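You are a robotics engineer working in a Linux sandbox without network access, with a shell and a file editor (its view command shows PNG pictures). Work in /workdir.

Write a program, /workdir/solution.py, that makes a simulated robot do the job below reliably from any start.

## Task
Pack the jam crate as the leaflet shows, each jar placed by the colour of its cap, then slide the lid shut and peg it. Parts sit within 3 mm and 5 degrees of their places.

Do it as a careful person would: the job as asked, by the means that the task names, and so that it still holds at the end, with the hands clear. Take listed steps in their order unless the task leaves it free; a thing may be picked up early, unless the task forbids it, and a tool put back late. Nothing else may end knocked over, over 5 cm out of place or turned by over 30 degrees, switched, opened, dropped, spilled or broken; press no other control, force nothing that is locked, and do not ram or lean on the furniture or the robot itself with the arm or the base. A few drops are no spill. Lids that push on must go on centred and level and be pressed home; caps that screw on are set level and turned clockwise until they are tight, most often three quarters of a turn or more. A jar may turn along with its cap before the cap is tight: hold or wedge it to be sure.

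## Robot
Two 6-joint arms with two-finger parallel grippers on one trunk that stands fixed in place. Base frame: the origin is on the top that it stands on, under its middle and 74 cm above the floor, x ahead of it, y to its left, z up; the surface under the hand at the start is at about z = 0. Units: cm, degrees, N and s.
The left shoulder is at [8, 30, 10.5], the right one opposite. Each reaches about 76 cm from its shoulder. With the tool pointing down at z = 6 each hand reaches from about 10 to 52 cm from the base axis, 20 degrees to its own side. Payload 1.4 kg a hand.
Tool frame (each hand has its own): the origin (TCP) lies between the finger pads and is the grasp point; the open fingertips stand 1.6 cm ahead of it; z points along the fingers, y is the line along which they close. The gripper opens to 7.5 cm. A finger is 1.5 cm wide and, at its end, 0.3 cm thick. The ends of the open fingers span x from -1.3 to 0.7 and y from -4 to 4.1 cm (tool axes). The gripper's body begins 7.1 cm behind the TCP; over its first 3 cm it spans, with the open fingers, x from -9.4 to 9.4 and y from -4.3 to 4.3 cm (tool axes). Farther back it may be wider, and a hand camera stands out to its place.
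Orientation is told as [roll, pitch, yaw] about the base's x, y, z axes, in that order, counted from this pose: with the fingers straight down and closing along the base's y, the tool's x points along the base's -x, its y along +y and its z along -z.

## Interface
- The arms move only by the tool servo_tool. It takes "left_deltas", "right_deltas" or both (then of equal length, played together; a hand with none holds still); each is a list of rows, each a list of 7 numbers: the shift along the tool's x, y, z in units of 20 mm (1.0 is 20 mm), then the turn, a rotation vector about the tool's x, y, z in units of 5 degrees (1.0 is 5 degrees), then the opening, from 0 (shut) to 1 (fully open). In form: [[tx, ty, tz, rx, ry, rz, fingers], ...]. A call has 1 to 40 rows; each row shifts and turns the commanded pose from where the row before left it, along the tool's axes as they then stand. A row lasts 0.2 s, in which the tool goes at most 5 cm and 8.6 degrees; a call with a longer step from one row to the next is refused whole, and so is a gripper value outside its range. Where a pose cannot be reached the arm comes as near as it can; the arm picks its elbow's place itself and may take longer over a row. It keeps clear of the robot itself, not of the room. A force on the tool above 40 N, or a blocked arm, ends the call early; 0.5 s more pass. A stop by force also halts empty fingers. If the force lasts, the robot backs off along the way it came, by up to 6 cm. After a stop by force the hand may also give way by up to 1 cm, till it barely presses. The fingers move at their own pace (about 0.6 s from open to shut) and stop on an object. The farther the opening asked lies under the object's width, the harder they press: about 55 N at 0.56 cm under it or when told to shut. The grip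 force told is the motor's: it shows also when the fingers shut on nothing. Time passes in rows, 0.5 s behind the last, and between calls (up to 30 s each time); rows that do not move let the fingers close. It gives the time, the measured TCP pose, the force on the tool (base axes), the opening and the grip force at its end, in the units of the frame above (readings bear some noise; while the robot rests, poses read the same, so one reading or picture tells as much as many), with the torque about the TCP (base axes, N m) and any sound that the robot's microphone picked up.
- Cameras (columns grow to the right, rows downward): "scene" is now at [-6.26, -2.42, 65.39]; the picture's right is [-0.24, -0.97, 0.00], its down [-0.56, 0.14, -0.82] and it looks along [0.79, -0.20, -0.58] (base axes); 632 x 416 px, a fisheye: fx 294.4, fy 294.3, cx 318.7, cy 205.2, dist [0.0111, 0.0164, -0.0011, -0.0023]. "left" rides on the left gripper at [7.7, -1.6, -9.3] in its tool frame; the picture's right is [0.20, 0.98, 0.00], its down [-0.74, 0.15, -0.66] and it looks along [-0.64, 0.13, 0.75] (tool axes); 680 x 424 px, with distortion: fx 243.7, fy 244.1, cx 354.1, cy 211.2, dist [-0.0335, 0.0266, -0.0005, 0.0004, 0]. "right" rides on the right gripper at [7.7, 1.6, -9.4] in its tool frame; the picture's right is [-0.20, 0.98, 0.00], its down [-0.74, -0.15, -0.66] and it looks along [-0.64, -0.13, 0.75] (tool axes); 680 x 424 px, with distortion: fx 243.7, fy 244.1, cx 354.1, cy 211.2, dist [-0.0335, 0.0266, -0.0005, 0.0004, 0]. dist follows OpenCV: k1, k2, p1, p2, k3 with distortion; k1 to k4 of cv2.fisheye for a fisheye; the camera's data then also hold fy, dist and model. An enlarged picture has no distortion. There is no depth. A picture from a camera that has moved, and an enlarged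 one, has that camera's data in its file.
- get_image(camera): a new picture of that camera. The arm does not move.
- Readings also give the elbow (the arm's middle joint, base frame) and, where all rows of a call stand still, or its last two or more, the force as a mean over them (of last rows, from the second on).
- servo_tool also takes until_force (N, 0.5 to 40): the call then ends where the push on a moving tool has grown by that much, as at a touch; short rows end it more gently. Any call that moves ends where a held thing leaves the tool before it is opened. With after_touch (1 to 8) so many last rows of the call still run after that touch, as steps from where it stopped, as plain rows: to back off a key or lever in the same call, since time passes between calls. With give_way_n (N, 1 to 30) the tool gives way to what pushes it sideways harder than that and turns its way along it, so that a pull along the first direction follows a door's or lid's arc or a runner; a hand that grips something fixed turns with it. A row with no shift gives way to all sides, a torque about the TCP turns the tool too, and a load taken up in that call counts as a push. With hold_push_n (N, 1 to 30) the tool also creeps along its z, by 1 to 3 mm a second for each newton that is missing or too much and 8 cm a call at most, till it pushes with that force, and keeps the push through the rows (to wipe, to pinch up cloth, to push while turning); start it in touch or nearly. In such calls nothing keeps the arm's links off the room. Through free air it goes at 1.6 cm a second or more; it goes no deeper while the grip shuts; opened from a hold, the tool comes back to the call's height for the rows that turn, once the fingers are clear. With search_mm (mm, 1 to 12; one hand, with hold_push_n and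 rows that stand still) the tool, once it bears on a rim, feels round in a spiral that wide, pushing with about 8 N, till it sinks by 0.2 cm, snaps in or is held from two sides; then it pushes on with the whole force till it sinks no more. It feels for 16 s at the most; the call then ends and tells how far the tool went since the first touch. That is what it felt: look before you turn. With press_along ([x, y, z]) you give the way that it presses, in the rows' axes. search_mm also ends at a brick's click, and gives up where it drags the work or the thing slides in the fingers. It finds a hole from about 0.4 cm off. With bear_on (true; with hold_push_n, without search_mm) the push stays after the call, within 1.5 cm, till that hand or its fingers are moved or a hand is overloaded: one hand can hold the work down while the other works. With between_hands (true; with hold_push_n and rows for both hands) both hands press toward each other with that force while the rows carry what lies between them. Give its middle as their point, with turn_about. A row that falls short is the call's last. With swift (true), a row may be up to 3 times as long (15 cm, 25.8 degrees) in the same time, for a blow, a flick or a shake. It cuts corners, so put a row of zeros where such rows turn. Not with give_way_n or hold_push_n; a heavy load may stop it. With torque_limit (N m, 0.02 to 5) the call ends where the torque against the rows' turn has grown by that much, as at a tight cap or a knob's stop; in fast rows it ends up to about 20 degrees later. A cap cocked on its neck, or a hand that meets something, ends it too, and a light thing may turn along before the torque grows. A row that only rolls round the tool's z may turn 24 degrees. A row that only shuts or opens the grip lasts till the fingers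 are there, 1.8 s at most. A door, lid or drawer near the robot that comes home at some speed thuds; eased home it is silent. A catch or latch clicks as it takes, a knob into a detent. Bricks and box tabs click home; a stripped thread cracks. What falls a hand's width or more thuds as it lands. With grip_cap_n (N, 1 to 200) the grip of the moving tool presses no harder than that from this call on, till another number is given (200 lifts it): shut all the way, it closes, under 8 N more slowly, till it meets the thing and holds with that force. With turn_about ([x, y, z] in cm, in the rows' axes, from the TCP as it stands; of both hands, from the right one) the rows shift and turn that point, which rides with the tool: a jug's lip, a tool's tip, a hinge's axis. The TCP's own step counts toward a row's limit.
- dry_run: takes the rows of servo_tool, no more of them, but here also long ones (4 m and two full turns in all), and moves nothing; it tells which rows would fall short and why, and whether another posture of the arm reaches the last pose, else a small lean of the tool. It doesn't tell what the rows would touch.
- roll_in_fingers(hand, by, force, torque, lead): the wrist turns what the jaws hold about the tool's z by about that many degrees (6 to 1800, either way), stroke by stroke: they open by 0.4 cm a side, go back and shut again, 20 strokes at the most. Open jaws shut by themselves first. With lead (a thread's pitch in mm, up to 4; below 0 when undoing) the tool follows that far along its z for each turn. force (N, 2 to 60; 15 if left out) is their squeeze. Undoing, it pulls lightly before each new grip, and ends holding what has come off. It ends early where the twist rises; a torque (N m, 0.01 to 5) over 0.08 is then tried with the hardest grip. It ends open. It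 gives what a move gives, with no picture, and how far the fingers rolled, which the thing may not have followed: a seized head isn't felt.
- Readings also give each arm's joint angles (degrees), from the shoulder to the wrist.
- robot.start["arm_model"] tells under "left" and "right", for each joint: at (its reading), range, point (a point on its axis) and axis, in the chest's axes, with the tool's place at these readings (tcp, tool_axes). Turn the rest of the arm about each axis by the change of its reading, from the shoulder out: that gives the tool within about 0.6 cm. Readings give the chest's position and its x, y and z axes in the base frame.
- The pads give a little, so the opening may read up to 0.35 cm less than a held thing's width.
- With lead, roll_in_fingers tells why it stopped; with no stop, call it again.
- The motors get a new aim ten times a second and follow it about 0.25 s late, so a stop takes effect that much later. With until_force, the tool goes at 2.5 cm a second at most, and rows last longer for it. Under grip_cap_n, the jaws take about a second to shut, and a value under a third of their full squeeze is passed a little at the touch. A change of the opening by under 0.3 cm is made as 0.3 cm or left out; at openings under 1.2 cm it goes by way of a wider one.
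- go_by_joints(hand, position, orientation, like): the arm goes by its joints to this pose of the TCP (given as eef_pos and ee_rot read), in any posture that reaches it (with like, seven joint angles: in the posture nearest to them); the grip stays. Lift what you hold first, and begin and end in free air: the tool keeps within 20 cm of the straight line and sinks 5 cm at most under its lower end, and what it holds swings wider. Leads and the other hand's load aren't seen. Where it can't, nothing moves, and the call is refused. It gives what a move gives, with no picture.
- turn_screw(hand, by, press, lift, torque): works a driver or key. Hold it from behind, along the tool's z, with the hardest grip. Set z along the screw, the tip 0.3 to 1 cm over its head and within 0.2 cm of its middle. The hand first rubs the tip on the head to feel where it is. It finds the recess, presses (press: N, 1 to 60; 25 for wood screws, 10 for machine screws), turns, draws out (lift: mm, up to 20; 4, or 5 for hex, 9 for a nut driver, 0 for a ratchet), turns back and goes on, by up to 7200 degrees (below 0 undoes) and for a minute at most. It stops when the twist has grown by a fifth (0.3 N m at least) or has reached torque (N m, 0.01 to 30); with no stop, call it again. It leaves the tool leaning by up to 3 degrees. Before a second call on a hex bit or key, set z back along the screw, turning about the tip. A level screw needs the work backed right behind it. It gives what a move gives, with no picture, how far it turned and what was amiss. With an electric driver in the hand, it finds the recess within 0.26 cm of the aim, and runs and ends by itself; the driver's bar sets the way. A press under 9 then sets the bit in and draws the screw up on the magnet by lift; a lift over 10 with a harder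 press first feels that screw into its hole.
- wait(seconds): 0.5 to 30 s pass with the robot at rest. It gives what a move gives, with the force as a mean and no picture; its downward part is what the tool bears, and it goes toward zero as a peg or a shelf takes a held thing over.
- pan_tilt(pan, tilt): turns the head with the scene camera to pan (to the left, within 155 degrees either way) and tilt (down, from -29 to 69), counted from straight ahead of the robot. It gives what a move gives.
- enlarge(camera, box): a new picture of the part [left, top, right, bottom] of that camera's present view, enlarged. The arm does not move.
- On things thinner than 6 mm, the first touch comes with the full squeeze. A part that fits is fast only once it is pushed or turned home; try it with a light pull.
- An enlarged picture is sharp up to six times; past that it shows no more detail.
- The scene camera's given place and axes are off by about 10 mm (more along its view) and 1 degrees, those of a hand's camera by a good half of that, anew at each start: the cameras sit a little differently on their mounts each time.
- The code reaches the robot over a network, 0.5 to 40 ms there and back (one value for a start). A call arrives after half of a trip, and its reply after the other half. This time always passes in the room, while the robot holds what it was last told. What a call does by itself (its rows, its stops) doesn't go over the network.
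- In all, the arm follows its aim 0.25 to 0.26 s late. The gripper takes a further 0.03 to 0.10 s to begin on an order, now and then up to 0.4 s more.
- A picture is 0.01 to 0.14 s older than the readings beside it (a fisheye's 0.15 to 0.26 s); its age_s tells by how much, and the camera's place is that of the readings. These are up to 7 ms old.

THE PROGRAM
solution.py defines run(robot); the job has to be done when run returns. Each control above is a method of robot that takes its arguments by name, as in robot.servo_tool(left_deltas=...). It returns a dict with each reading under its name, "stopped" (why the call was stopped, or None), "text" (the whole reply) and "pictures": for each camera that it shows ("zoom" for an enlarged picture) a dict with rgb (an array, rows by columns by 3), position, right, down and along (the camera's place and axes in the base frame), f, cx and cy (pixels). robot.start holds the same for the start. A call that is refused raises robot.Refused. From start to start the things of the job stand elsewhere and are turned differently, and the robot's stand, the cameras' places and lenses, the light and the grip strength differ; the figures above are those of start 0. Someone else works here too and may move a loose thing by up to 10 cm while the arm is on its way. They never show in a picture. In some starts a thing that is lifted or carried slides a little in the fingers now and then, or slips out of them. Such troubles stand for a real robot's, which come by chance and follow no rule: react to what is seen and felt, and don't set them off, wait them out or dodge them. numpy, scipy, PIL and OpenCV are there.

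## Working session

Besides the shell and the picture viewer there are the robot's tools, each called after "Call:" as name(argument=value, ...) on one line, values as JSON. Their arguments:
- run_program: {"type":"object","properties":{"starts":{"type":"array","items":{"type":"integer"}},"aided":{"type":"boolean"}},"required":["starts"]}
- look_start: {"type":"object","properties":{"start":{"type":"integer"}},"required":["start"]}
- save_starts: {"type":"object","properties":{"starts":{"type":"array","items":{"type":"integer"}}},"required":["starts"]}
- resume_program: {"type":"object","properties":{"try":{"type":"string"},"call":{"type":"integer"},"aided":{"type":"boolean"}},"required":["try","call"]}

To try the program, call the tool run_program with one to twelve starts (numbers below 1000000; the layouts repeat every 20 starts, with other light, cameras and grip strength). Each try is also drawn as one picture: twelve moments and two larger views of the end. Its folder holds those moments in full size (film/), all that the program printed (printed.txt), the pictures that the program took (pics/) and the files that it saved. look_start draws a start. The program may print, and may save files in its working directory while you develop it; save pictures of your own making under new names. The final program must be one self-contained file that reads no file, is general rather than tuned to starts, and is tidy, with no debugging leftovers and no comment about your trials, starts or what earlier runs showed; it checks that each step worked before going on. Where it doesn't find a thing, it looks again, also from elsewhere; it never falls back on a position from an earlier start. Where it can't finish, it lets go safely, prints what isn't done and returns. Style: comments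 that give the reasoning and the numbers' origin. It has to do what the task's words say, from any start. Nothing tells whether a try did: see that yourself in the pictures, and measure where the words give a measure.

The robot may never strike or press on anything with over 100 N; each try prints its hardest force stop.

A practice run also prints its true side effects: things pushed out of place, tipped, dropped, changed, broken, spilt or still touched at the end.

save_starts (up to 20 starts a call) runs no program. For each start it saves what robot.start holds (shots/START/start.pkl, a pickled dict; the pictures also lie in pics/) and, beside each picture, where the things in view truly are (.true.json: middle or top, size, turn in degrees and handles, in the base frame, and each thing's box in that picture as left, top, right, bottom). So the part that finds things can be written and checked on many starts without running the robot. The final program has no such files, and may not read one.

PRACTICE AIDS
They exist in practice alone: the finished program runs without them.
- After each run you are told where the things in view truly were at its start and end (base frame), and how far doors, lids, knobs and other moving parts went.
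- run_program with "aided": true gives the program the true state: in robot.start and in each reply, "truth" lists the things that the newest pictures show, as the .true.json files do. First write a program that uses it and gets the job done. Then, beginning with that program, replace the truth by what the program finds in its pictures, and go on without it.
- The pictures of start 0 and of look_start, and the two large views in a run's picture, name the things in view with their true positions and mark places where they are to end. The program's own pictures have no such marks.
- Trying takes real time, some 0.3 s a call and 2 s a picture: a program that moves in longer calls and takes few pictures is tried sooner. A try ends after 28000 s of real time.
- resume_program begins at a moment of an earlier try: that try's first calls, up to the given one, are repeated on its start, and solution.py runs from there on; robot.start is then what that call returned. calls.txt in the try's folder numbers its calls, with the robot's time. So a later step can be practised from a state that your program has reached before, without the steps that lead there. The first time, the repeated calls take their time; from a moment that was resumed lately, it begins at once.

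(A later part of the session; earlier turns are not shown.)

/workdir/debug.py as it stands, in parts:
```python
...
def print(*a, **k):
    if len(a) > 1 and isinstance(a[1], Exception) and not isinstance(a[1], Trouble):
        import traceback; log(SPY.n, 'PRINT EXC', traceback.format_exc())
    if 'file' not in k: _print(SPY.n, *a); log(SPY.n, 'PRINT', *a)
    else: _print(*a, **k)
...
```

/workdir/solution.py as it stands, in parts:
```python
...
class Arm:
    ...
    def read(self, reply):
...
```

Call:
run_program(starts=[152,154,156,158,159,144,145,146,147,148,149,150])

```text
start 152: the program ran to its end; ended at 706 s after 487 calls; force stops 0; side effects: none; picture: runs/080_start152/film.png
truly, at the start (base frame, cm): jam crate middle [34.8, -1.9, 4.5], turned -18.0 degrees; long divider middle [44.1, -29.6, 3.0], turned -91.0 degrees; short divider middle [38.7, -22.8, 3.0], turned -91.0 degrees; short divider middle [38.5, -36.4, 3.0], turned -91.0 degrees; strawberry jam jar middle [33.3, 16.7, 3.8], turned -128.0 degrees; quince jam jar middle [42.4, 25.1, 3.8], turned -114.0 degrees; plum jam jar middle [24.5, 17.1, 3.8], turned -100.0 degrees; gooseberry jam jar middle [42.0, 16.3, 3.8], turned -86.0 degrees; apricot jam jar middle [24.9, 25.9, 3.8], turned -72.0 degrees; blueberry jam jar middle [33.7, 25.5, 3.8], turned -58.0 degrees; sliding lid middle [28.1, -27.2, 3.0], turned -91.0 degrees; green tray middle [33.6, -29.5, 1.1], turned -91.0 degrees; green tray middle [33.5, 21.1, 0.8], turned -93.0 degrees; yellow t-shirt middle [43.7, 48.6, 3.4], its own corners (two of the hem, then the upper outer ends) [[43.7, 41.7, 0.2], [43.7, 47.4, 0.1], [53.0, 51.5, 0.1], [35.5, 42.7, 0.5]], the middle of its top edge [44.2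, 57.7, 0.2], 21% lying open; jam crate leaflet middle [60.2, 0.5, 13.3], turned -90.0 degrees
truly, at the end (base frame, cm): jam crate middle [23.3, -1.8, 4.5], turned -91.0 degrees; long divider middle [23.3, -1.8, 3.2], turned -91.0 degrees; short divider middle [23.3, 1.3, 3.2], turned 180.0 degrees; short divider middle [23.2, -4.8, 3.2], turned -1.0 degrees; strawberry jam jar middle [26.5, 4.4, 4.0], turned 97.0 degrees; quince jam jar middle [26.2, -1.7, 4.0], turned -114.0 degrees; plum jam jar middle [26.4, -7.8, 4.0], turned -101.0 degrees; gooseberry jam jar middle [20.4, 4.5, 4.0], turned 160.0 degrees; apricot jam jar middle [20.2, -1.7, 4.0], turned -81.0 degrees; blueberry jam jar middle [20.3, -7.8, 4.0], turned -58.0 degrees; sliding lid middle [23.3, -2.5, 9.0], turned -91.0 degrees; lid peg middle [23.2, -11.6, 8.3], turned -60.0 degrees; green tray middle [33.5, -29.5, 1.1], turned -91.0 degrees; yellow t-shirt middle [43.7, 48.6, 3.4], its own corners (two of the hem, then the upper outer ends) [[43.7, 41.7, 0.2], [43.7, 47.4, 0.1], [53.0, 51.5, 0.1], [35.5, 42.7, 0.5]], the middle of its top edge [44.2, 57.7, 0.2], 21% lying open; green tray middle [33.5, 21.1, 0.8], turned -93.0 degrees
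The crate is packed, shut and pegged.

start 154: the program ran to its end; ended at 708 s after 483 calls; force stops 0; side effects: none; picture: runs/080_start154/film.png
truly, at the start (base frame, cm): jam crate middle [34.4, 9.5, 4.5], turned -178.0 degrees; long divider middle [43.6, -19.0, 3.0], turned -93.0 degrees; short divider middle [38.4, -11.9, 3.0], turned -93.0 degrees; short divider middle [37.7, -25.5, 3.0], turned -93.0 degrees; strawberry jam jar middle [33.0, 26.6, 3.8], turned -125.0 degrees; quince jam jar middle [41.8, 35.4, 3.8], turned -111.0 degrees; plum jam jar middle [24.2, 26.6, 3.8], turned -97.0 degrees; gooseberry jam jar middle [41.8, 26.6, 3.8], turned -83.0 degrees; apricot jam jar middle [24.2, 35.4, 3.8], turned -69.0 degrees; blueberry jam jar middle [33.0, 35.4, 3.8], turned -55.0 degrees; sliding lid middle [27.7, -15.9, 3.0], turned -93.0 degrees; lid peg middle [26.6, -28.9, 2.3], turned -93.0 degrees; green tray middle [33.0, 31.0, 0.8], turned -90.0 degrees; green tray middle [33.1, -18.4, 1.1], turned -93.0 degrees; jam crate leaflet middle [58.9, 7.6, 13.3], turned -89.0 degrees; yellow t-shirt middle [43.7, 58.6, 3.4], its own corners (two of the hem, then the upper outer ends) [[43.7, 51.7, 0.2], [43.7, 57.4, 0.1], [53.0, 61.5, 0.1], [35.5, 52.7, 0.5]], the middle of its top edge [44.2, 67.7, 0.2], 21% lying open
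truly, at the end (base frame, cm): jam crate middle [26.3, 8.6, 4.5], turned -91.0 degrees; long divider middle [26.3, 8.6, 3.2], turned -91.0 degrees; short divider middle [26.3, 11.7, 3.2], turned 179.0 degrees; short divider middle [26.3, 5.6, 3.2], turned 179.0 degrees; strawberry jam jar middle [29.6, 14.6, 4.0], turned 49.0 degrees; quince jam jar middle [29.3, 8.5, 4.0], turned -112.0 degrees; plum jam jar middle [29.3, 2.4, 4.0], turned -107.0 degrees; gooseberry jam jar middle [23.4, 14.6, 4.0], turned 130.0 degrees; apricot jam jar middle [23.2, 8.6, 4.0], turned -50.0 degrees; blueberry jam jar middle [23.2, 2.5, 4.0], turned -57.0 degrees; sliding lid middle [26.3, 7.8, 9.0], turned -91.0 degrees; lid peg middle [26.2, -1.3, 8.3], turned -91.0 degrees; green tray middle [33.0, 31.0, 0.8], turned -90.0 degrees; green tray middle [33.1, -18.4, 1.1], turned -93.0 degrees; yellow t-shirt middle [43.7, 58.6, 3.4], its own corners (two of the hem, then the upper outer ends) [[43.7, 51.7, 0.2], [43.7, 57.4, 0.1], [53.0, 61.5, 0.1], [35.5, 52.7, 0.5]], the middle of its top edge [44.2, 67.7, 0.2], 21% lying open
The crate is packed, shut and pegged.

start 156: the program ran to its end; ended at 670 s after 462 calls; force stops 0; side effects: none; picture: runs/080_start156/film.png
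truly, at the start (base frame, cm): jam crate middle [33.0, 1.6, 4.5], turned 85.0 degrees; long divider middle [44.0, -25.0, 3.0], turned -90.0 degrees; short divider middle [38.5, -18.2, 3.0], turned -90.0 degrees; short divider middle [38.5, -31.8, 3.0], turned -90.0 degrees; strawberry jam jar middle [33.0, 21.6, 3.8], turned -125.0 degrees; quince jam jar middle [41.8, 30.4, 3.8], turned -111.0 degrees; plum jam jar middle [24.2, 21.6, 3.8], turned -97.0 degrees; gooseberry jam jar middle [41.8, 21.6, 3.8], turned -83.0 degrees; apricot jam jar middle [24.2, 30.4, 3.8], turned -69.0 degrees; blueberry jam jar middle [33.0, 30.4, 3.8], turned -55.0 degrees; sliding lid middle [28.0, -22.8, 3.0], turned -90.0 degrees; lid peg middle [27.5, -35.8, 2.3], turned -90.0 degrees; green tray middle [33.0, 26.0, 0.8], turned -90.0 degrees; green tray middle [33.5, -25.0, 1.1], turned -90.0 degrees; yellow t-shirt middle [43.7, 53.6, 3.4], its own corners (two of the hem, then the upper outer ends) [[43.7, 46.7, 0.2], [43.7, 52.4, 0.1], [53.0, 56.5, 0.1], [35.5, 47.7, 0.5]], the middle of its top edge [44.2, 62.7, 0.2], 21% lying open; jam crate leaflet middle [59.1, 8.2, 13.3], turned -89.0 degrees
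truly, at the end (base frame, cm): jam crate middle [22.7, 2.7, 4.5], turned -88.0 degrees; long divider middle [22.7, 2.7, 3.2], turned -88.0 degrees; short divider middle [22.6, 5.7, 3.2], turned -179.0 degrees; short divider middle [22.8, -0.3, 3.2], turned 2.0 degrees; strawberry jam jar middle [25.7, 8.9, 4.0], turned 101.0 degrees; quince jam jar middle [25.7, 2.7, 4.0], turned -110.0 degrees; plum jam jar middle [25.8, -3.2, 4.0], turned -97.0 degrees; gooseberry jam jar middle [19.6, 8.7, 4.0], turned 143.0 degrees; apricot jam jar middle [19.6, 2.6, 4.0], turned -88.0 degrees; blueberry jam jar middle [19.9, -3.4, 4.0], turned -55.0 degrees; sliding lid middle [22.7, 2.0, 9.0], turned -89.0 degrees; lid peg middle [23.0, -7.2, 8.3], turned -81.0 degrees; green tray middle [33.0, 26.0, 0.8], turned -90.0 degrees; green tray middle [33.6, -25.0, 1.1], turned -90.0 degrees; yellow t-shirt middle [43.7, 53.6, 3.4], its own corners (two of the hem, then the upper outer ends) [[43.7, 46.7, 0.2], [43.7, 52.4, 0.1], [53.0, 56.5, 0.1], [35.5, 47.7, 0.5]], the middle of its top edge [44.2, 62.7, 0.2], 21% lying open
The crate is packed, shut and pegged.

start 158: the program ran to its end; ended at 640 s after 450 calls; force stops 0; side effects: none; picture: runs/080_start158/film.png
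truly, at the start (base frame, cm): jam crate middle [23.5, -1.9, 4.5], turned -178.0 degrees; long divider middle [39.0, -30.0, 3.0], turned -90.0 degrees; short divider middle [33.5, -23.2, 3.0], turned -90.0 degrees; short divider middle [33.5, -36.8, 3.0], turned -90.0 degrees; strawberry jam jar middle [28.0, 16.6, 3.8], turned -125.0 degrees; quince jam jar middle [36.8, 25.4, 3.8], turned -111.0 degrees; plum jam jar middle [19.2, 16.6, 3.8], turned -97.0 degrees; gooseberry jam jar middle [36.8, 16.6, 3.8], turned -83.0 degrees; apricot jam jar middle [19.2, 25.4, 3.8], turned -69.0 degrees; blueberry jam jar middle [28.0, 25.4, 3.8], turned -55.0 degrees; sliding lid middle [23.0, -27.8, 3.0], turned -90.0 degrees; green tray middle [28.5, -30.0, 1.1], turned -90.0 degrees; green tray middle [28.0, 21.0, 0.8], turned -90.0 degrees; yellow t-shirt middle [38.7, 48.6, 3.4], its own corners (two of the hem, then the upper outer ends) [[38.7, 41.7, 0.2], [38.7, 47.4, 0.1], [48.0, 51.5, 0.1], [30.5, 42.7, 0.5]], the middle of its top edge [39.2, 57.7, 0.2], 21% lying open; jam crate leaflet middle [54.8, 0.0, 13.3], turned -89.0 degrees
truly, at the end (base frame, cm): jam crate middle [22.6, -2.5, 4.5], turned -91.0 degrees; long divider middle [22.6, -2.4, 3.2], turned -91.0 degrees; short divider middle [22.6, 0.6, 3.2], turned -179.0 degrees; short divider middle [22.5, -5.4, 3.2], turned 0.0 degrees; strawberry jam jar middle [25.7, 3.7, 4.0], turned 99.0 degrees; quince jam jar middle [25.5, -2.6, 4.0], turned -112.0 degrees; plum jam jar middle [25.6, -8.6, 4.0], turned -99.0 degrees; gooseberry jam jar middle [19.7, 3.7, 4.0], turned 161.0 degrees; apricot jam jar middle [19.4, -2.5, 4.0], turned -90.0 degrees; blueberry jam jar middle [19.5, -8.4, 4.0],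 turned -57.0 degrees; sliding lid middle [22.5, -3.2, 9.0], turned -91.0 degrees; lid peg middle [22.4, -12.3, 8.3], turned -60.0 degrees; green tray middle [28.5, -30.0, 1.1], turned -90.0 degrees; yellow t-shirt middle [38.7, 48.6, 3.4], its own corners (two of the hem, then the upper outer ends) [[38.7, 41.7, 0.2], [38.7, 47.4, 0.1], [48.0, 51.5, 0.1], [30.5, 42.7, 0.5]], the middle of its top edge [39.2, 57.7, 0.2], 21% lying open; green tray middle [28.0, 21.0, 0.8], turned -90.0 degrees
The crate is packed, shut and pegged.

start 159: the program ran to its end; ended at 676 s after 466 calls; force stops 0; side effects: none; picture: runs/080_start159/film.png
truly, at the start (base frame, cm): jam crate middle [28.3, 2.0, 4.5], turned 177.0 degrees; long divider middle [44.0, -25.0, 3.0], turned -90.0 degrees; short divider middle [38.5, -18.2, 3.0], turned -90.0 degrees; short divider middle [38.5, -31.8, 3.0], turned -90.0 degrees; strawberry jam jar middle [33.9, 21.7, 3.8], turned -127.0 degrees; quince jam jar middle [42.9, 30.3, 3.8], turned -113.0 degrees; plum jam jar middle [25.1, 22.0, 3.8], turned -99.0 degrees; gooseberry jam jar middle [42.7, 21.5, 3.8], turned -85.0 degrees; apricot jam jar middle [25.3, 30.8, 3.8], turned -71.0 degrees; blueberry jam jar middle [34.1, 30.5, 3.8], turned -57.0 degrees; sliding lid middle [28.0, -22.8, 3.0], turned -90.0 degrees; lid peg middle [27.5, -35.8, 2.3], turned -90.0 degrees; green tray middle [34.0, 26.1, 0.8], turned -92.0 degrees; green tray middle [33.5, -25.0, 1.1], turned -90.0 degrees; yellow t-shirt middle [43.7, 53.6, 3.4], its own corners (two of the hem, then the upper outer ends) [[43.7, 46.7, 0.2], [43.7, 52.4, 0.1], [53.0, 56.5, 0.1], [35.5, 47.7, 0.5]], the middle of its top edge [44.2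, 62.7, 0.2], 21% lying open; jam crate leaflet middle [60.0, -2.3, 13.3], turned -91.0 degrees
truly, at the end (base frame, cm): jam crate middle [23.8, 3.5, 4.5], turned -92.0 degrees; long divider middle [23.8, 3.6, 3.2], turned -92.0 degrees; short divider middle [24.0, 6.6, 3.2], turned 176.0 degrees; short divider middle [23.7, 0.5, 3.2], turned 179.0 degrees; strawberry jam jar middle [27.2, 9.6, 4.0], turned 27.0 degrees; quince jam jar middle [26.7, 3.4, 4.0], turned -115.0 degrees; plum jam jar middle [26.6, -2.5, 4.0], turned -100.0 degrees; gooseberry jam jar middle [21.1, 9.8, 4.0], turned -12.0 degrees; apricot jam jar middle [20.8, 3.5, 4.0], turned -93.0 degrees; blueberry jam jar middle [20.6, -2.6, 4.0], turned -59.0 degrees; sliding lid middle [23.7, 2.8, 9.0], turned -92.0 degrees; lid peg middle [23.4, -6.3, 8.3], turned -82.0 degrees; green tray middle [34.0, 26.1, 0.8], turned -92.0 degrees; green tray middle [33.6, -25.0, 1.1], turned -90.0 degrees; yellow t-shirt middle [43.7, 53.6, 3.4], its own corners (two of the hem, then the upper outer ends) [[43.7, 46.7, 0.2], [43.7, 52.4, 0.1], [53.0, 56.5, 0.1], [35.5, 47.7, 0.5]], the middle of its top edge [44.2, 62.7, 0.2], 21% lying open
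The crate is packed, shut and pegged.

start 144: the program ran to its end; ended at 657 s after 448 calls; force stops 0; side effects: none; picture: runs/080_start144/film.png
truly, at the start (base frame, cm): jam crate middle [32.8, 0.9, 4.5], turned 9.0 degrees; long divider middle [44.0, -25.0, 3.0], turned -90.0 degrees; short divider middle [38.5, -18.2, 3.0], turned -90.0 degrees; short divider middle [38.5, -31.8, 3.0], turned -90.0 degrees; strawberry jam jar middle [33.4, 21.8, 3.8], turned -127.0 degrees; quince jam jar middle [42.4, 30.3, 3.8], turned -113.0 degrees; plum jam jar middle [24.6, 22.0, 3.8], turned -99.0 degrees; gooseberry jam jar middle [42.2, 21.5, 3.8], turned -85.0 degrees; apricot jam jar middle [24.8, 30.8, 3.8], turned -71.0 degrees; blueberry jam jar middle [33.6, 30.6, 3.8], turned -57.0 degrees; sliding lid middle [28.0, -22.8, 3.0], turned -90.0 degrees; green tray middle [33.5, 26.2, 0.8], turned -92.0 degrees; green tray middle [33.5, -25.0, 1.1], turned -90.0 degrees; yellow t-shirt middle [43.7, 53.6, 3.4], its own corners (two of the hem, then the upper outer ends) [[43.7, 46.7, 0.2], [43.7, 52.4, 0.1], [53.0, 56.5, 0.1], [35.5, 47.7, 0.5]], the middle of its top edge [44.2, 62.7, 0.2], 21% lying open; jam crate leaflet middle [58.8, 5.5, 13.3], turned -91.0 degrees
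truly, at the end (base frame, cm): jam crate middle [23.0, 3.5, 4.5], turned -89.0 degrees; long divider middle [23.0, 3.6, 3.2], turned -89.0 degrees; short divider middle [22.9, 6.7, 3.2], turned -178.0 degrees; short divider middle [23.0, 0.5, 3.2], turned 0.0 degrees; strawberry jam jar middle [26.0, 9.8, 4.0], turned 70.0 degrees; quince jam jar middle [25.9, 3.6, 4.0], turned -111.0 degrees; plum jam jar middle [26.2, -2.5, 4.0], turned -98.0 degrees; gooseberry jam jar middle [19.8, 9.6, 4.0], turned 142.0 degrees; apricot jam jar middle [20.0, 3.3, 4.0], turned -89.0 degrees; blueberry jam jar middle [20.1, -2.6, 4.0], turned -55.0 degrees; sliding lid middle [23.1, 2.9, 9.0], turned -89.0 degrees; lid peg middle [23.2, -6.2, 8.3], turned -79.0 degrees; green tray middle [33.5, 26.2, 0.8], turned -92.0 degrees; green tray middle [33.5, -25.0, 1.1], turned -90.0 degrees; yellow t-shirt middle [43.7, 53.6, 3.4], its own corners (two of the hem, then the upper outer ends) [[43.7, 46.7, 0.2], [43.7, 52.4, 0.1], [53.0, 56.5, 0.1], [35.5, 47.7, 0.5]], the middle of its top edge [44.2, 62.7, 0.2], 21% lying open
The crate is packed, shut and pegged.

start 145: the program ran to its end; ended at 750 s after 519 calls; force stops 0; side effects: none; picture: runs/080_start145/film.png
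truly, at the start (base frame, cm): jam crate middle [34.7, 3.5, 4.5], turned -95.0 degrees; long divider middle [44.0, -25.0, 3.0], turned -90.0 degrees; short divider middle [38.5, -18.2, 3.0], turned -90.0 degrees; short divider middle [38.5, -31.8, 3.0], turned -90.0 degrees; strawberry jam jar middle [34.7, 22.4, 3.8], turned -120.0 degrees; quince jam jar middle [42.8, 31.9, 3.8], turned -106.0 degrees; plum jam jar middle [25.9, 21.7, 3.8], turned -92.0 degrees; gooseberry jam jar middle [43.5, 23.1, 3.8], turned -78.0 degrees; apricot jam jar middle [25.2, 30.5, 3.8], turned -64.0 degrees; blueberry jam jar middle [34.0, 31.2, 3.8], turned -50.0 degrees; sliding lid middle [28.0, -22.8, 3.0], turned -90.0 degrees; lid peg middle [27.5, -35.8, 2.3], turned -90.0 degrees; green tray middle [34.4, 26.8, 0.8], turned -85.0 degrees; green tray middle [33.5, -25.0, 1.1], turned -90.0 degrees; yellow t-shirt middle [43.7, 53.6, 3.4], its own corners (two of the hem, then the upper outer ends) [[43.7, 46.7, 0.2], [43.7, 52.4, 0.1], [53.0, 56.5, 0.1], [35.5, 47.7, 0.5]], the middle of its top edge [44.2, 62.7, 0.2], 21% lying open; jam crate leaflet middle [60.0, 6.0, 13.3], turned -90.0 degrees
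truly, at the end (base frame, cm): jam crate middle [24.9, 3.5, 4.5], turned -91.0 degrees; long divider middle [24.9, 3.5, 3.2], turned -91.0 degrees; short divider middle [24.9, 6.5, 3.2], turned -178.0 degrees; short divider middle [24.8, 0.5, 3.2], turned 179.0 degrees; strawberry jam jar middle [28.0, 9.5, 4.0], turned 63.0 degrees; quince jam jar middle [27.9, 3.4, 4.0], turned -107.0 degrees; plum jam jar middle [27.8, -2.6, 4.0], turned -93.0 degrees; gooseberry jam jar middle [22.0, 9.7, 4.0], turned -4.0 degrees; apricot jam jar middle [21.9, 3.5, 4.0], turned -85.0 degrees; blueberry jam jar middle [21.7, -2.5, 4.0], turned -52.0 degrees; sliding lid middle [24.8, 2.8, 9.0], turned -91.0 degrees; lid peg middle [24.7, -6.4, 8.3], turned -81.0 degrees; green tray middle [34.4, 26.8, 0.8], turned -85.0 degrees; green tray middle [33.5, -25.0, 1.1], turned -90.0 degrees; yellow t-shirt middle [43.7, 53.6, 3.4], its own corners (two of the hem, then the upper outer ends) [[43.7, 46.7, 0.2], [43.7, 52.4, 0.1], [53.0, 56.5, 0.1], [35.5, 47.7, 0.5]], the middle of its top edge [44.2, 62.7, 0.2], 21% lying open
Trouble: something keeps the fingers from the purple jar
The crate is packed, shut and pegged.

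start 146: the program ran to its end; ended at 685 s after 463 calls; force stops 0; side effects: none; picture: runs/080_start146/film.png
truly, at the start (base frame, cm): jam crate middle [34.6, 0.9, 4.5], turned 166.0 degrees; long divider middle [44.0, -25.0, 3.0], turned -90.0 degrees; short divider middle [38.5, -18.2, 3.0], turned -90.0 degrees; short divider middle [38.5, -31.8, 3.0], turned -90.0 degrees; strawberry jam jar middle [33.0, 21.6, 3.8], turned -125.0 degrees; quince jam jar middle [41.8, 30.4, 3.8], turned -111.0 degrees; plum jam jar middle [24.2, 21.6, 3.8], turned -97.0 degrees; gooseberry jam jar middle [41.8, 21.6, 3.8], turned -83.0 degrees; apricot jam jar middle [24.2, 30.4, 3.8], turned -69.0 degrees; blueberry jam jar middle [33.0, 30.4, 3.8], turned -55.0 degrees; sliding lid middle [28.0, -22.8, 3.0], turned -90.0 degrees; lid peg middle [27.5, -35.8, 2.3], turned -90.0 degrees; green tray middle [33.0, 26.0, 0.8], turned -90.0 degrees; green tray middle [33.5, -25.0, 1.1], turned -90.0 degrees; yellow t-shirt middle [43.7, 53.6, 3.4], its own corners (two of the hem, then the upper outer ends) [[43.7, 46.7, 0.2], [43.7, 52.4, 0.1], [53.0, 56.5, 0.1], [35.5, 47.7, 0.5]], the middle of its top edge [44.2, 62.7, 0.2], 21% lying open; jam crate leaflet middle [59.6, 7.8, 13.3], turned -88.0 degrees
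truly, at the end (base frame, cm): jam crate middle [23.3, 3.5, 4.5], turned -93.0 degrees; long divider middle [23.2, 3.6, 3.2], turned -93.0 degrees; short divider middle [23.4, 6.6, 3.2], turned 177.0 degrees; short divider middle [23.0, 0.5, 3.2], turned -2.0 degrees; strawberry jam jar middle [26.7, 9.5, 4.0], turned 98.0 degrees; quince jam jar middle [26.1, 3.4, 4.0], turned -113.0 degrees; plum jam jar middle [26.0, -2.7, 4.0], turned -101.0 degrees; gooseberry jam jar middle [20.7, 9.7, 4.0], turned -10.0 degrees; apricot jam jar middle [20.1, 3.6, 4.0], turned -91.0 degrees; blueberry jam jar middle [19.8, -2.3, 4.0], turned -57.0 degrees; sliding lid middle [23.1, 2.8, 9.0], turned -93.0 degrees; lid peg middle [22.7, -6.3, 8.3], turned -82.0 degrees; green tray middle [33.0, 26.0, 0.8], turned -90.0 degrees; green tray middle [33.4, -25.0, 1.1], turned -90.0 degrees; yellow t-shirt middle [43.7, 53.6, 3.4], its own corners (two of the hem, then the upper outer ends) [[43.7, 46.7, 0.2], [43.7, 52.4, 0.1], [53.0, 56.5, 0.1], [35.5, 47.7, 0.5]], the middle of its top edge [44.2, 62.7, 0.2], 21% lying open
The crate is packed, shut and pegged.

start 147: the program ran to its end; ended at 622 s after 444 calls; force stops 0; side effects: none; picture: runs/080_start147/film.png
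truly, at the start (base frame, cm): jam crate middle [37.4, 3.0, 4.5], turned -89.0 degrees; long divider middle [43.8, -25.8, 3.0], turned -90.0 degrees; short divider middle [38.3, -19.1, 3.0], turned -90.0 degrees; short divider middle [38.4, -32.7, 3.0], turned -90.0 degrees; strawberry jam jar middle [33.0, 21.6, 3.8], turned -125.0 degrees; quince jam jar middle [41.8, 30.4, 3.8], turned -111.0 degrees; plum jam jar middle [24.2, 21.6, 3.8], turned -97.0 degrees; gooseberry jam jar middle [41.8, 21.6, 3.8], turned -83.0 degrees; apricot jam jar middle [24.2, 30.4, 3.8], turned -69.0 degrees; blueberry jam jar middle [33.0, 30.4, 3.8], turned -55.0 degrees; sliding lid middle [27.8, -23.7, 3.0], turned -90.0 degrees; lid peg middle [27.4, -36.8, 2.3], turned -90.0 degrees; green tray middle [33.0, 26.0, 0.8], turned -90.0 degrees; green tray middle [33.3, -25.9, 1.1], turned -90.0 degrees; yellow t-shirt middle [43.7, 53.6, 3.4], its own corners (two of the hem, then the upper outer ends) [[43.7, 46.7, 0.2], [43.7, 52.4, 0.1], [53.0, 56.5, 0.1], [35.5, 47.7, 0.5]], the middle of its top edge [44.2, 62.7, 0.2], 21% lying open; jam crate leaflet middle [59.1, 5.0, 13.3], turned -90.0 degrees
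truly, at the end (base frame, cm): jam crate middle [24.4, 2.5, 4.5], turned -90.0 degrees; long divider middle [24.4, 2.6, 3.2], turned -90.0 degrees; short divider middle [24.3, 5.7, 3.2], turned -179.0 degrees; short divider middle [24.4, -0.4, 3.2], turned 2.0 degrees; strawberry jam jar middle [27.3, 8.7, 4.0], turned 101.0 degrees; quince jam jar middle [27.2, 2.6, 4.0], turned -110.0 degrees; plum jam jar middle [27.4, -3.5, 4.0], turned -97.0 degrees; gooseberry jam jar middle [21.4, 8.6, 4.0], turned 143.0 degrees; apricot jam jar middle [21.3, 2.5, 4.0], turned -99.0 degrees; blueberry jam jar middle [21.3, -3.5, 4.0], turned -55.0 degrees; sliding lid middle [24.4, 1.8, 9.0], turned -90.0 degrees; lid peg middle [24.4, -7.3, 8.3], turned -70.0 degrees; green tray middle [33.0, 26.0, 0.8], turned -90.0 degrees; green tray middle [33.3, -25.9, 1.1], turned -90.0 degrees; yellow t-shirt middle [43.7, 53.6, 3.4], its own corners (two of the hem, then the upper outer ends) [[43.7, 46.7, 0.2], [43.7, 52.4, 0.1], [53.0, 56.5, 0.1], [35.5, 47.7, 0.5]], the middle of its top edge [44.2, 62.7, 0.2], 21% lying open
The crate is packed, shut and pegged.

start 148: the program ran to its end; ended at 696 s after 476 calls; force stops 0; side effects: none; picture: runs/080_start148/film.png
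truly, at the start (base frame, cm): jam crate middle [32.9, 0.8, 4.5], turned -23.0 degrees; long divider middle [44.0, -25.0, 3.0], turned -90.0 degrees; short divider middle [38.5, -18.2, 3.0], turned -90.0 degrees; short divider middle [38.5, -31.8, 3.0], turned -90.0 degrees; strawberry jam jar middle [32.1, 22.3, 3.8], turned -125.0 degrees; quince jam jar middle [42.0, 32.3, 3.8], turned 56.0 degrees; plum jam jar middle [23.3, 22.3, 3.8], turned -97.0 degrees; gooseberry jam jar middle [40.9, 22.3, 3.8], turned -83.0 degrees; apricot jam jar middle [23.3, 31.1, 3.8], turned -69.0 degrees; blueberry jam jar middle [32.1, 31.1, 3.8], turned -55.0 degrees; sliding lid middle [28.0, -22.8, 3.0], turned -90.0 degrees; lid peg middle [27.5, -35.8, 2.3], turned -90.0 degrees; green tray middle [32.1, 26.7, 0.8], turned -90.0 degrees; green tray middle [33.5, -25.0, 1.1], turned -90.0 degrees; yellow t-shirt middle [43.7, 53.6, 3.4], its own corners (two of the hem, then the upper outer ends) [[43.7, 46.7, 0.2], [43.7, 52.4, 0.1], [53.0, 56.5, 0.1], [35.5, 47.7, 0.5]], the middle of its top edge [44.2, 62.7, 0.2], 21% lying open; jam crate leaflet middle [59.0, 8.7, 13.3], turned -91.0 degrees
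truly, at the end (base frame, cm): jam crate middle [23.3, 3.4, 4.5], turned -87.0 degrees; long divider middle [23.3, 3.5, 3.2], turned -87.0 degrees; short divider middle [23.1, 6.6, 3.2], turned -174.0 degrees; short divider middle [23.4, 0.4, 3.2], turned -177.0 degrees; strawberry jam jar middle [26.2, 9.8, 4.0], turned 62.0 degrees; quince jam jar middle [26.2, 3.6, 4.0], turned 57.0 degrees; plum jam jar middle [26.5, -2.4, 4.0], turned -95.0 degrees; gooseberry jam jar middle [20.0, 9.4, 4.0], turned 144.0 degrees; apricot jam jar middle [20.2, 3.4, 4.0], turned -37.0 degrees; blueberry jam jar middle [20.5, -2.7, 4.0], turned -53.0 degrees; sliding lid middle [23.4, 2.7, 9.0], turned -87.0 degrees; lid peg middle [23.8, -6.4, 8.3], turned -77.0 degrees; green tray middle [32.1, 26.7, 0.8], turned -90.0 degrees; green tray middle [33.5, -25.0, 1.1], turned -90.0 degrees; yellow t-shirt middle [43.7, 53.6, 3.4], its own corners (two of the hem, then the upper outer ends) [[43.7, 46.7, 0.2], [43.7, 52.4, 0.1], [53.0, 56.5, 0.1], [35.5, 47.7, 0.5]], the middle of its top edge [44.2, 62.7, 0.2], 21% lying open
Trouble: the crate is not where it should be
The crate is packed, shut and pegged.

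start 149: the program ran to its end; ended at 717 s after 495 calls; force stops 0; side effects: none; picture: runs/080_start149/film.png
truly, at the start (base frame, cm): jam crate middle [35.2, 5.4, 4.5], turned -168.0 degrees; long divider middle [44.0, -25.0, 3.0], turned -90.0 degrees; short divider middle [38.5, -18.2, 3.0], turned -90.0 degrees; short divider middle [38.5, -31.8, 3.0], turned -90.0 degrees; strawberry jam jar middle [32.9, 21.8, 3.8], turned -125.0 degrees; quince jam jar middle [41.6, 30.6, 3.8], turned -111.0 degrees; plum jam jar middle [24.1, 21.7, 3.8], turned -97.0 degrees; gooseberry jam jar middle [41.7, 21.8, 3.8], turned -83.0 degrees; apricot jam jar middle [24.0, 30.5, 3.8], turned -69.0 degrees; blueberry jam jar middle [32.8, 30.6, 3.8], turned -55.0 degrees; sliding lid middle [28.0, -22.8, 3.0], turned -90.0 degrees; lid peg middle [27.5, -35.8, 2.3], turned -90.0 degrees; green tray middle [32.9, 26.2, 0.8], turned -90.0 degrees; green tray middle [33.5, -25.0, 1.1], turned -90.0 degrees; yellow t-shirt middle [43.7, 53.6, 3.4], its own corners (two of the hem, then the upper outer ends) [[43.7, 46.7, 0.2], [43.7, 52.4, 0.1], [53.0, 56.5, 0.1], [35.5, 47.7, 0.5]], the middle of its top edge [44.2, 62.7, 0.2], 21% lying open; jam crate leaflet middle [59.1, -0.3, 13.3], turned -90.0 degrees
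truly, at the end (base frame, cm): jam crate middle [24.0, 2.6, 4.5], turned -92.0 degrees; long divider middle [24.0, 2.7, 3.2], turned -92.0 degrees; short divider middle [24.0, 5.8, 3.2], turned 178.0 degrees; short divider middle [23.9, -0.3, 3.2], turned 177.0 degrees; strawberry jam jar middle [27.2, 8.7, 4.0], turned 50.0 degrees; quince jam jar middle [26.9, 2.5, 4.0], turned -113.0 degrees; plum jam jar middle [27.0, -3.4, 4.0], turned -99.0 degrees; gooseberry jam jar middle [21.2, 8.9, 4.0], turned -10.0 degrees; apricot jam jar middle [20.9, 2.7, 4.0], turned -90.0 degrees; blueberry jam jar middle [20.8, -3.2, 4.0], turned -55.0 degrees; sliding lid middle [24.0, 1.9, 9.0], turned -92.0 degrees; lid peg middle [23.7, -7.1, 8.3], turned -81.0 degrees; green tray middle [32.9, 26.2, 0.8], turned -90.0 degrees; green tray middle [33.6, -25.0, 1.1], turned -90.0 degrees; yellow t-shirt middle [43.7, 53.6, 3.4], its own corners (two of the hem, then the upper outer ends) [[43.7, 46.7, 0.2], [43.7, 52.4, 0.1], [53.0, 56.5, 0.1], [35.5, 47.7, 0.5]], the middle of its top edge [44.2, 62.7, 0.2], 21% lying open
The crate is packed, shut and pegged.

start 150: the program ran to its end; ended at 835 s after 559 calls; force stops 0; side effects: none; picture: runs/080_start150/film.png
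truly, at the start (base frame, cm): jam crate middle [33.5, 3.5, 4.5], turned -90.0 degrees; long divider middle [43.9, -23.7, 3.0], turned -92.0 degrees; short divider middle [38.6, -16.7, 3.0], turned -92.0 degrees; short divider middle [38.1, -30.3, 3.0], turned -92.0 degrees; strawberry jam jar middle [33.0, 21.6, 3.8], turned -125.0 degrees; quince jam jar middle [41.8, 30.4, 3.8], turned -111.0 degrees; plum jam jar middle [24.2, 21.6, 3.8], turned -97.0 degrees; gooseberry jam jar middle [41.8, 21.6, 3.8], turned -83.0 degrees; apricot jam jar middle [24.2, 30.4, 3.8], turned -69.0 degrees; blueberry jam jar middle [33.0, 30.4, 3.8], turned -55.0 degrees; sliding lid middle [28.0, -20.9, 3.0], turned -92.0 degrees; lid peg middle [26.9, -33.9, 2.3], turned -92.0 degrees; green tray middle [33.0, 26.0, 0.8], turned -90.0 degrees; green tray middle [33.4, -23.3, 1.1], turned -92.0 degrees; yellow t-shirt middle [43.7, 53.6, 3.4], its own corners (two of the hem, then the upper outer ends) [[43.7, 46.7, 0.2], [43.7, 52.4, 0.1], [53.0, 56.5, 0.1], [35.5, 47.7, 0.5]], the middle of its top edge [44.2, 62.7, 0.2], 21% lying open; jam crate leaflet middle [59.6, 6.6, 13.3], turned -91.0 degrees
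truly, at the end (base frame, cm): jam crate middle [24.0, 3.9, 4.5], turned -89.0 degrees; long divider middle [24.0, 4.0, 3.2], turned -89.0 degrees; short divider middle [23.9, 7.0, 3.2], turned -179.0 degrees; short divider middle [24.0, 0.9, 3.2], turned -178.0 degrees; strawberry jam jar middle [26.9, 10.1, 4.0], turned 71.0 degrees; quince jam jar middle [27.1, 4.1, 4.0], turned -110.0 degrees; plum jam jar middle [27.1, -2.1, 4.0], turned -97.0 degrees; gooseberry jam jar middle [20.8, 10.0, 4.0], turned 143.0 degrees; apricot jam jar middle [21.0, 3.8, 4.0], turned -98.0 degrees; blueberry jam jar middle [21.0, -2.2, 4.0], turned -54.0 degrees; sliding lid middle [24.0, 3.2, 9.0], turned -89.0 degrees; lid peg middle [24.2, -5.9, 8.3], turned -89.0 degrees; green tray middle [33.0, 26.0, 0.8], turned -90.0 degrees; green tray middle [33.3, -23.3, 1.1], turned -92.0 degrees; yellow t-shirt middle [43.7, 53.6, 3.4], its own corners (two of the hem, then the upper outer ends) [[43.7, 46.7, 0.2], [43.7, 52.4, 0.1], [53.0, 56.5, 0.1], [35.5, 47.7, 0.5]], the middle of its top edge [44.2, 62.7, 0.2], 21% lying open
Trouble: the crate is not where it should be
The crate is packed, shut and pegged.
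```

```bash
cd /workdir; cat > meas.py <<'EOF'
import sys,numpy as np
# start: crate x y yaw | long x y yaw | short x y yaw *2 | red yellow purple green orange blue | lid x y yaw | peg x y
P=[(0,0),(-3.05,0),(3.05,0),(-6.1,3.05),(0,3.05),(6.1,3.05),(-6.1,-3.05),(0,-3.05),(6.1,-3.05),(.75,0),(9.8,0)]
N='long s1 s2 red yel pur gre ora blu lid peg'.split(); allo=[]
for line in open(sys.argv[1]):
    v=list(map(float,line.split())); n=int(v[0]); c=np.array(v[1:3]); yaw=v[3]
    pts=np.array([v[4:6],v[7:9],v[10:12]]+[v[13+2*i:15+2*i] for i in range(6)]+[v[25:27],v[28:30]]); a=np.radians(yaw)
    o=(pts-c)@np.array([[np.cos(a),-np.sin(a)],[np.sin(a),np.cos(a)]])-P; d=np.linalg.norm(o,axis=1); allo.append(o)
    turns=[(v[6]-yaw+90)%180-90,(v[9]-yaw)%180-90,(v[12]-yaw)%180-90,(v[27]-yaw+90)%180-90]
    print(n,f'worst {d.max()*10:.1f} mm {N[d.argmax()]} {o[d.argmax()].round(2)} worst turn {np.abs(turns).max():.0f}', [N[i] for i in np.flatnonzero(d>.24)])
allo=np.array(allo)
for i,k in enumerate(N): print(k,'mean',allo[:,i].mean(0).round(2),'sd',allo[:,i].std(0).round(2))
EOF
cat > end080.txt <<'EOF'
152 23.3 -1.8 -91 23.3 -1.8 -91 23.3 1.3 180 23.2 -4.8 -1 26.5 4.4 26.2 -1.7 26.4 -7.8 20.4 4.5 20.2 -1.7 20.3 -7.8 23.3 -2.5 -91 23.2 -11.6
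154 26.3 8.6 -91 26.3 8.6 -91 26.3 11.7 179 26.3 5.6 179 29.6 14.6 29.3 8.5 29.3 2.4 23.4 14.6 23.2 8.6 23.2 2.5 26.3 7.8 -91 26.2 -1.3
156 22.7 2.7 -88 22.7 2.7 -88 22.6 5.7 -179 22.8 -0.3 2 25.7 8.9 25.7 2.7 25.8 -3.2 19.6 8.7 19.6 2.6 19.9 -3.4 22.7 2.0 -89 23.0 -7.2
158 22.6 -2.5 -91 22.6 -2.4 -91 22.6 0.6 -179 22.5 -5.4 0 25.7 3.7 25.5 -2.6 25.6 -8.6 19.7 3.7 19.4 -2.5 19.5 -8.4 22.5 -3.2 -91 22.4 -12.3
159 23.8 3.5 -92 23.8 3.6 -92 24.0 6.6 176 23.7 0.5 179 27.2 9.6 26.7 3.4 26.6 -2.5 21.1 9.8 20.8 3.5 20.6 -2.6 23.7 2.8 -92 23.4 -6.3
144 23.0 3.5 -89 23.0 3.6 -89 22.9 6.7 -178 23.0 0.5 0 26.0 9.8 25.9 3.6 26.2 -2.5 19.8 9.6 20.0 3.3 20.1 -2.6 23.1 2.9 -89 23.2 -6.2
145 24.9 3.5 -91 24.9 3.5 -91 24.9 6.5 -178 24.8 0.5 179 28.0 9.5 27.9 3.4 27.8 -2.6 22.0 9.7 21.9 3.5 21.7 -2.5 24.8 2.8 -91 24.7 -6.4
146 23.3 3.5 -93 23.2 3.6 -93 23.4 6.6 177 23.0 0.5 -2 26.7 9.5 26.1 3.4 26.0 -2.7 20.7 9.7 20.1 3.6 19.8 -2.3 23.1 2.8 -93 22.7 -6.3
147 24.4 2.5 -90 24.4 2.6 -90 24.3 5.7 -179 24.4 -0.4 2 27.3 8.7 27.2 2.6 27.4 -3.5 21.4 8.6 21.3 2.5 21.3 -3.5 24.4 1.8 -90 24.4 -7.3
148 23.3 3.4 -87 23.3 3.5 -87 23.1 6.6 -174 23.4 0.4 -177 26.2 9.8 26.2 3.6 26.5 -2.4 20.0 9.4 20.2 3.4 20.5 -2.7 23.4 2.7 -87 23.8 -6.4
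149 24.0 2.6 -92 24.0 2.7 -92 24.0 5.8 178 23.9 -0.3 177 27.2 8.7 26.9 2.5 27.0 -3.4 21.2 8.9 20.9 2.7 20.8 -3.2 24.0 1.9 -92 23.7 -7.1
150 24.0 3.9 -89 24.0 4.0 -89 23.9 7.0 -179 24.0 0.9 -178 26.9 10.1 27.1 4.1 27.1 -2.1 20.8 10.0 21.0 3.8 21.0 -2.2 24.0 3.2 -89 24.2 -5.9
EOF
python3 meas.py end080.txt; python3 - <<'EOF'
import cv2,numpy as np,glob
ims=[]
for d in sorted(glob.glob('/workdir/runs/080_start*')):
    z=sorted(glob.glob(d+'/pics/*zoom.png'))[-1]; im=cv2.resize(cv2.imread(z),(300,300),interpolation=cv2.INTER_AREA); cv2.putText(im,d[-3:],(4,18),0,.6,(255,255,255),2); ims.append(im)
cv2.imwrite('/workdir/m.png',np.vstack([np.hstack(ims[k:k+4]) for k in (0,4,8)]))
EOF
```

```text
152 worst 2.2 mm pur [-0.16  0.15] worst turn 1 []
154 worst 1.6 mm gre [0.15 0.05] worst turn 0 []
156 worst 1.8 mm pur [-0.1  -0.16] worst turn 1 []
158 worst 1.6 mm red [-0.15 -0.06] worst turn 2 []
159 worst 2.1 mm pur [-0.2  -0.04] worst turn 2 []
144 worst 1.7 mm lid [-0.15  0.09] worst turn 1 []
145 worst 1.1 mm peg [ 0.1  -0.03] worst turn 3 []
146 worst 2.5 mm yel [-0.05 -0.25] worst turn 1 ['yel']
147 worst 2.7 mm yel [-0.1  -0.25] worst turn 2 ['yel']
148 worst 2.3 mm red [-0.14  0.18] worst turn 3 []
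149 worst 2.6 mm pur [-0.21  0.16] worst turn 1 ['pur']
150 worst 1.6 mm yel [-0.15  0.05] worst turn 1 []
long mean [-0.07 -0.01] sd [0.05 0.03]
s1 mean [-0.07 -0.04] sd [0.07 0.05]
s2 mean [-0.07 -0.03] sd [0.04 0.05]
red mean [-0.08  0.03] sd [0.07 0.1 ]
yel mean [-0.02 -0.12] sd [0.08 0.08]
pur mean [-0.09 -0.01] sd [0.07 0.1 ]
gre mean [-0.04  0.05] sd [0.07 0.06]
ora mean [ 0.03 -0.03] sd [0.08 0.07]
blu mean [-0.07  0.01] sd [0.08 0.08]
lid mean [-0.05 -0.02] sd [0.04 0.07]
peg mean [ 0.01 -0.  ] sd [0.06 0.05]
```

View /workdir/m.png

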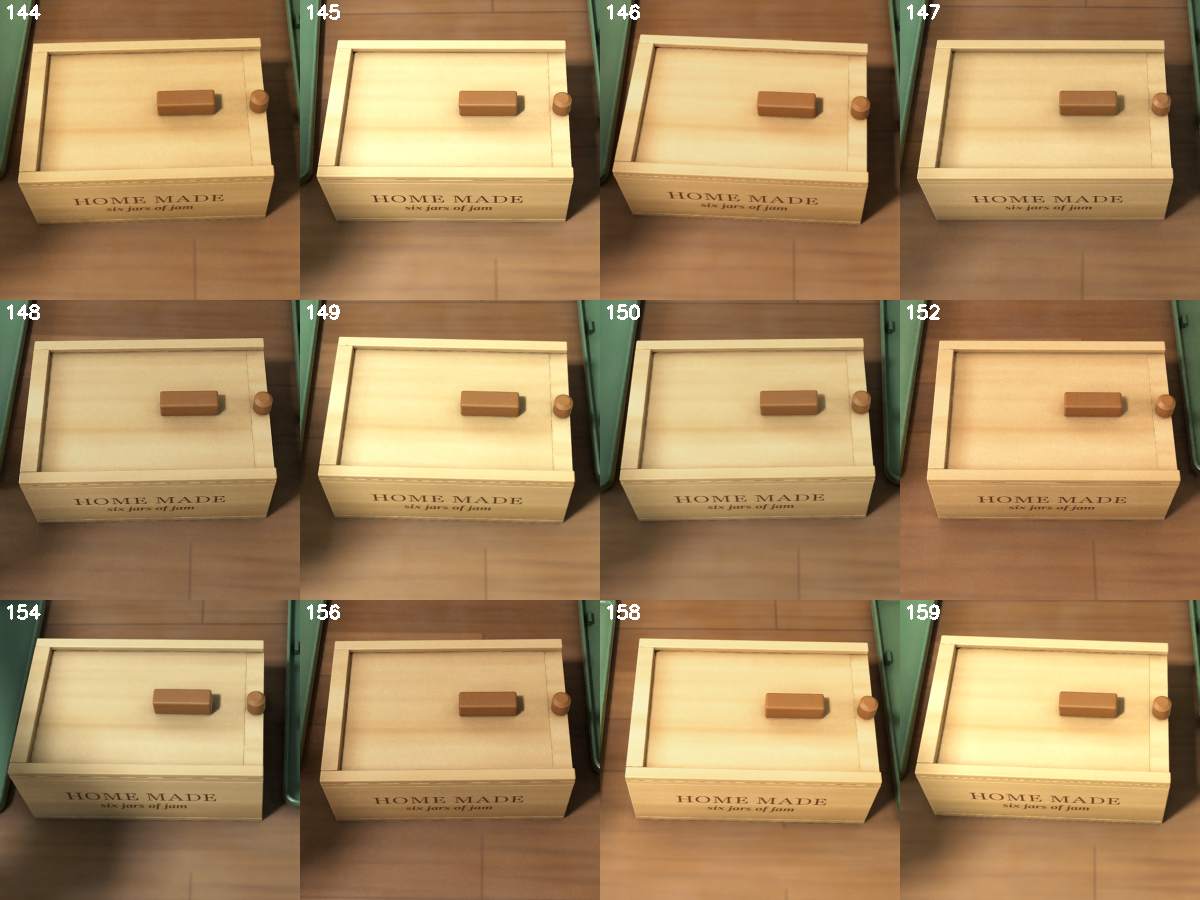

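```bash
cd /workdir && md5sum solution.py && wc -l solution.py && python3 -c "import ast;ast.parse(open('solution.py').read());print('parses')" && grep -nE "open\(|pickle|\.json|truth|imwrite|\.save\(" solution.py | head; ls -la m.png; cat end080.txt | head -40
```

```text
e4c3e2b5f442e3c48db6957538a2f040  solution.py
2004 solution.py
parses
-rw-r--r-- 1 agent agent 1347414 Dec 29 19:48 m.png
152 23.3 -1.8 -91 23.3 -1.8 -91 23.3 1.3 180 23.2 -4.8 -1 26.5 4.4 26.2 -1.7 26.4 -7.8 20.4 4.5 20.2 -1.7 20.3 -7.8 23.3 -2.5 -91 23.2 -11.6
154 26.3 8.6 -91 26.3 8.6 -91 26.3 11.7 179 26.3 5.6 179 29.6 14.6 29.3 8.5 29.3 2.4 23.4 14.6 23.2 8.6 23.2 2.5 26.3 7.8 -91 26.2 -1.3
156 22.7 2.7 -88 22.7 2.7 -88 22.6 5.7 -179 22.8 -0.3 2 25.7 8.9 25.7 2.7 25.8 -3.2 19.6 8.7 19.6 2.6 19.9 -3.4 22.7 2.0 -89 23.0 -7.2
158 22.6 -2.5 -91 22.6 -2.4 -91 22.6 0.6 -179 22.5 -5.4 0 25.7 3.7 25.5 -2.6 25.6 -8.6 19.7 3.7 19.4 -2.5 19.5 -8.4 22.5 -3.2 -91 22.4 -12.3
159 23.8 3.5 -92 23.8 3.6 -92 24.0 6.6 176 23.7 0.5 179 27.2 9.6 26.7 3.4 26.6 -2.5 21.1 9.8 20.8 3.5 20.6 -2.6 23.7 2.8 -92 23.4 -6.3
144 23.0 3.5 -89 23.0 3.6 -89 22.9 6.7 -178 23.0 0.5 0 26.0 9.8 25.9 3.6 26.2 -2.5 19.8 9.6 20.0 3.3 20.1 -2.6 23.1 2.9 -89 23.2 -6.2
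145 24.9 3.5 -91 24.9 3.5 -91 24.9 6.5 -178 24.8 0.5 179 28.0 9.5 27.9 3.4 27.8 -2.6 22.0 9.7 21.9 3.5 21.7 -2.5 24.8 2.8 -91 24.7 -6.4
146 23.3 3.5 -93 23.2 3.6 -93 23.4 6.6 177 23.0 0.5 -2 26.7 9.5 26.1 3.4 26.0 -2.7 20.7 9.7 20.1 3.6 19.8 -2.3 23.1 2.8 -93 22.7 -6.3
147 24.4 2.5 -90 24.4 2.6 -90 24.3 5.7 -179 24.4 -0.4 2 27.3 8.7 27.2 2.6 27.4 -3.5 21.4 8.6 21.3 2.5 21.3 -3.5 24.4 1.8 -90 24.4 -7.3
148 23.3 3.4 -87 23.3 3.5 -87 23.1 6.6 -174 23.4 0.4 -177 26.2 9.8 26.2 3.6 26.5 -2.4 20.0 9.4 20.2 3.4 20.5 -2.7 23.4 2.7 -87 23.8 -6.4
149 24.0 2.6 -92 24.0 2.7 -92 24.0 5.8 178 23.9 -0.3 177 27.2 8.7 26.9 2.5 27.0 -3.4 21.2 8.9 20.9 2.7 20.8 -3.2 24.0 1.9 -92 23.7 -7.1
150 24.0 3.9 -89 24.0 4.0 -89 23.9 7.0 -179 24.0 0.9 -178 26.9 10.1 27.1 4.1 27.1 -2.1 20.8 10.0 21.0 3.8 21.0 -2.2 24.0 3.2 -89 24.2 -5.9
```

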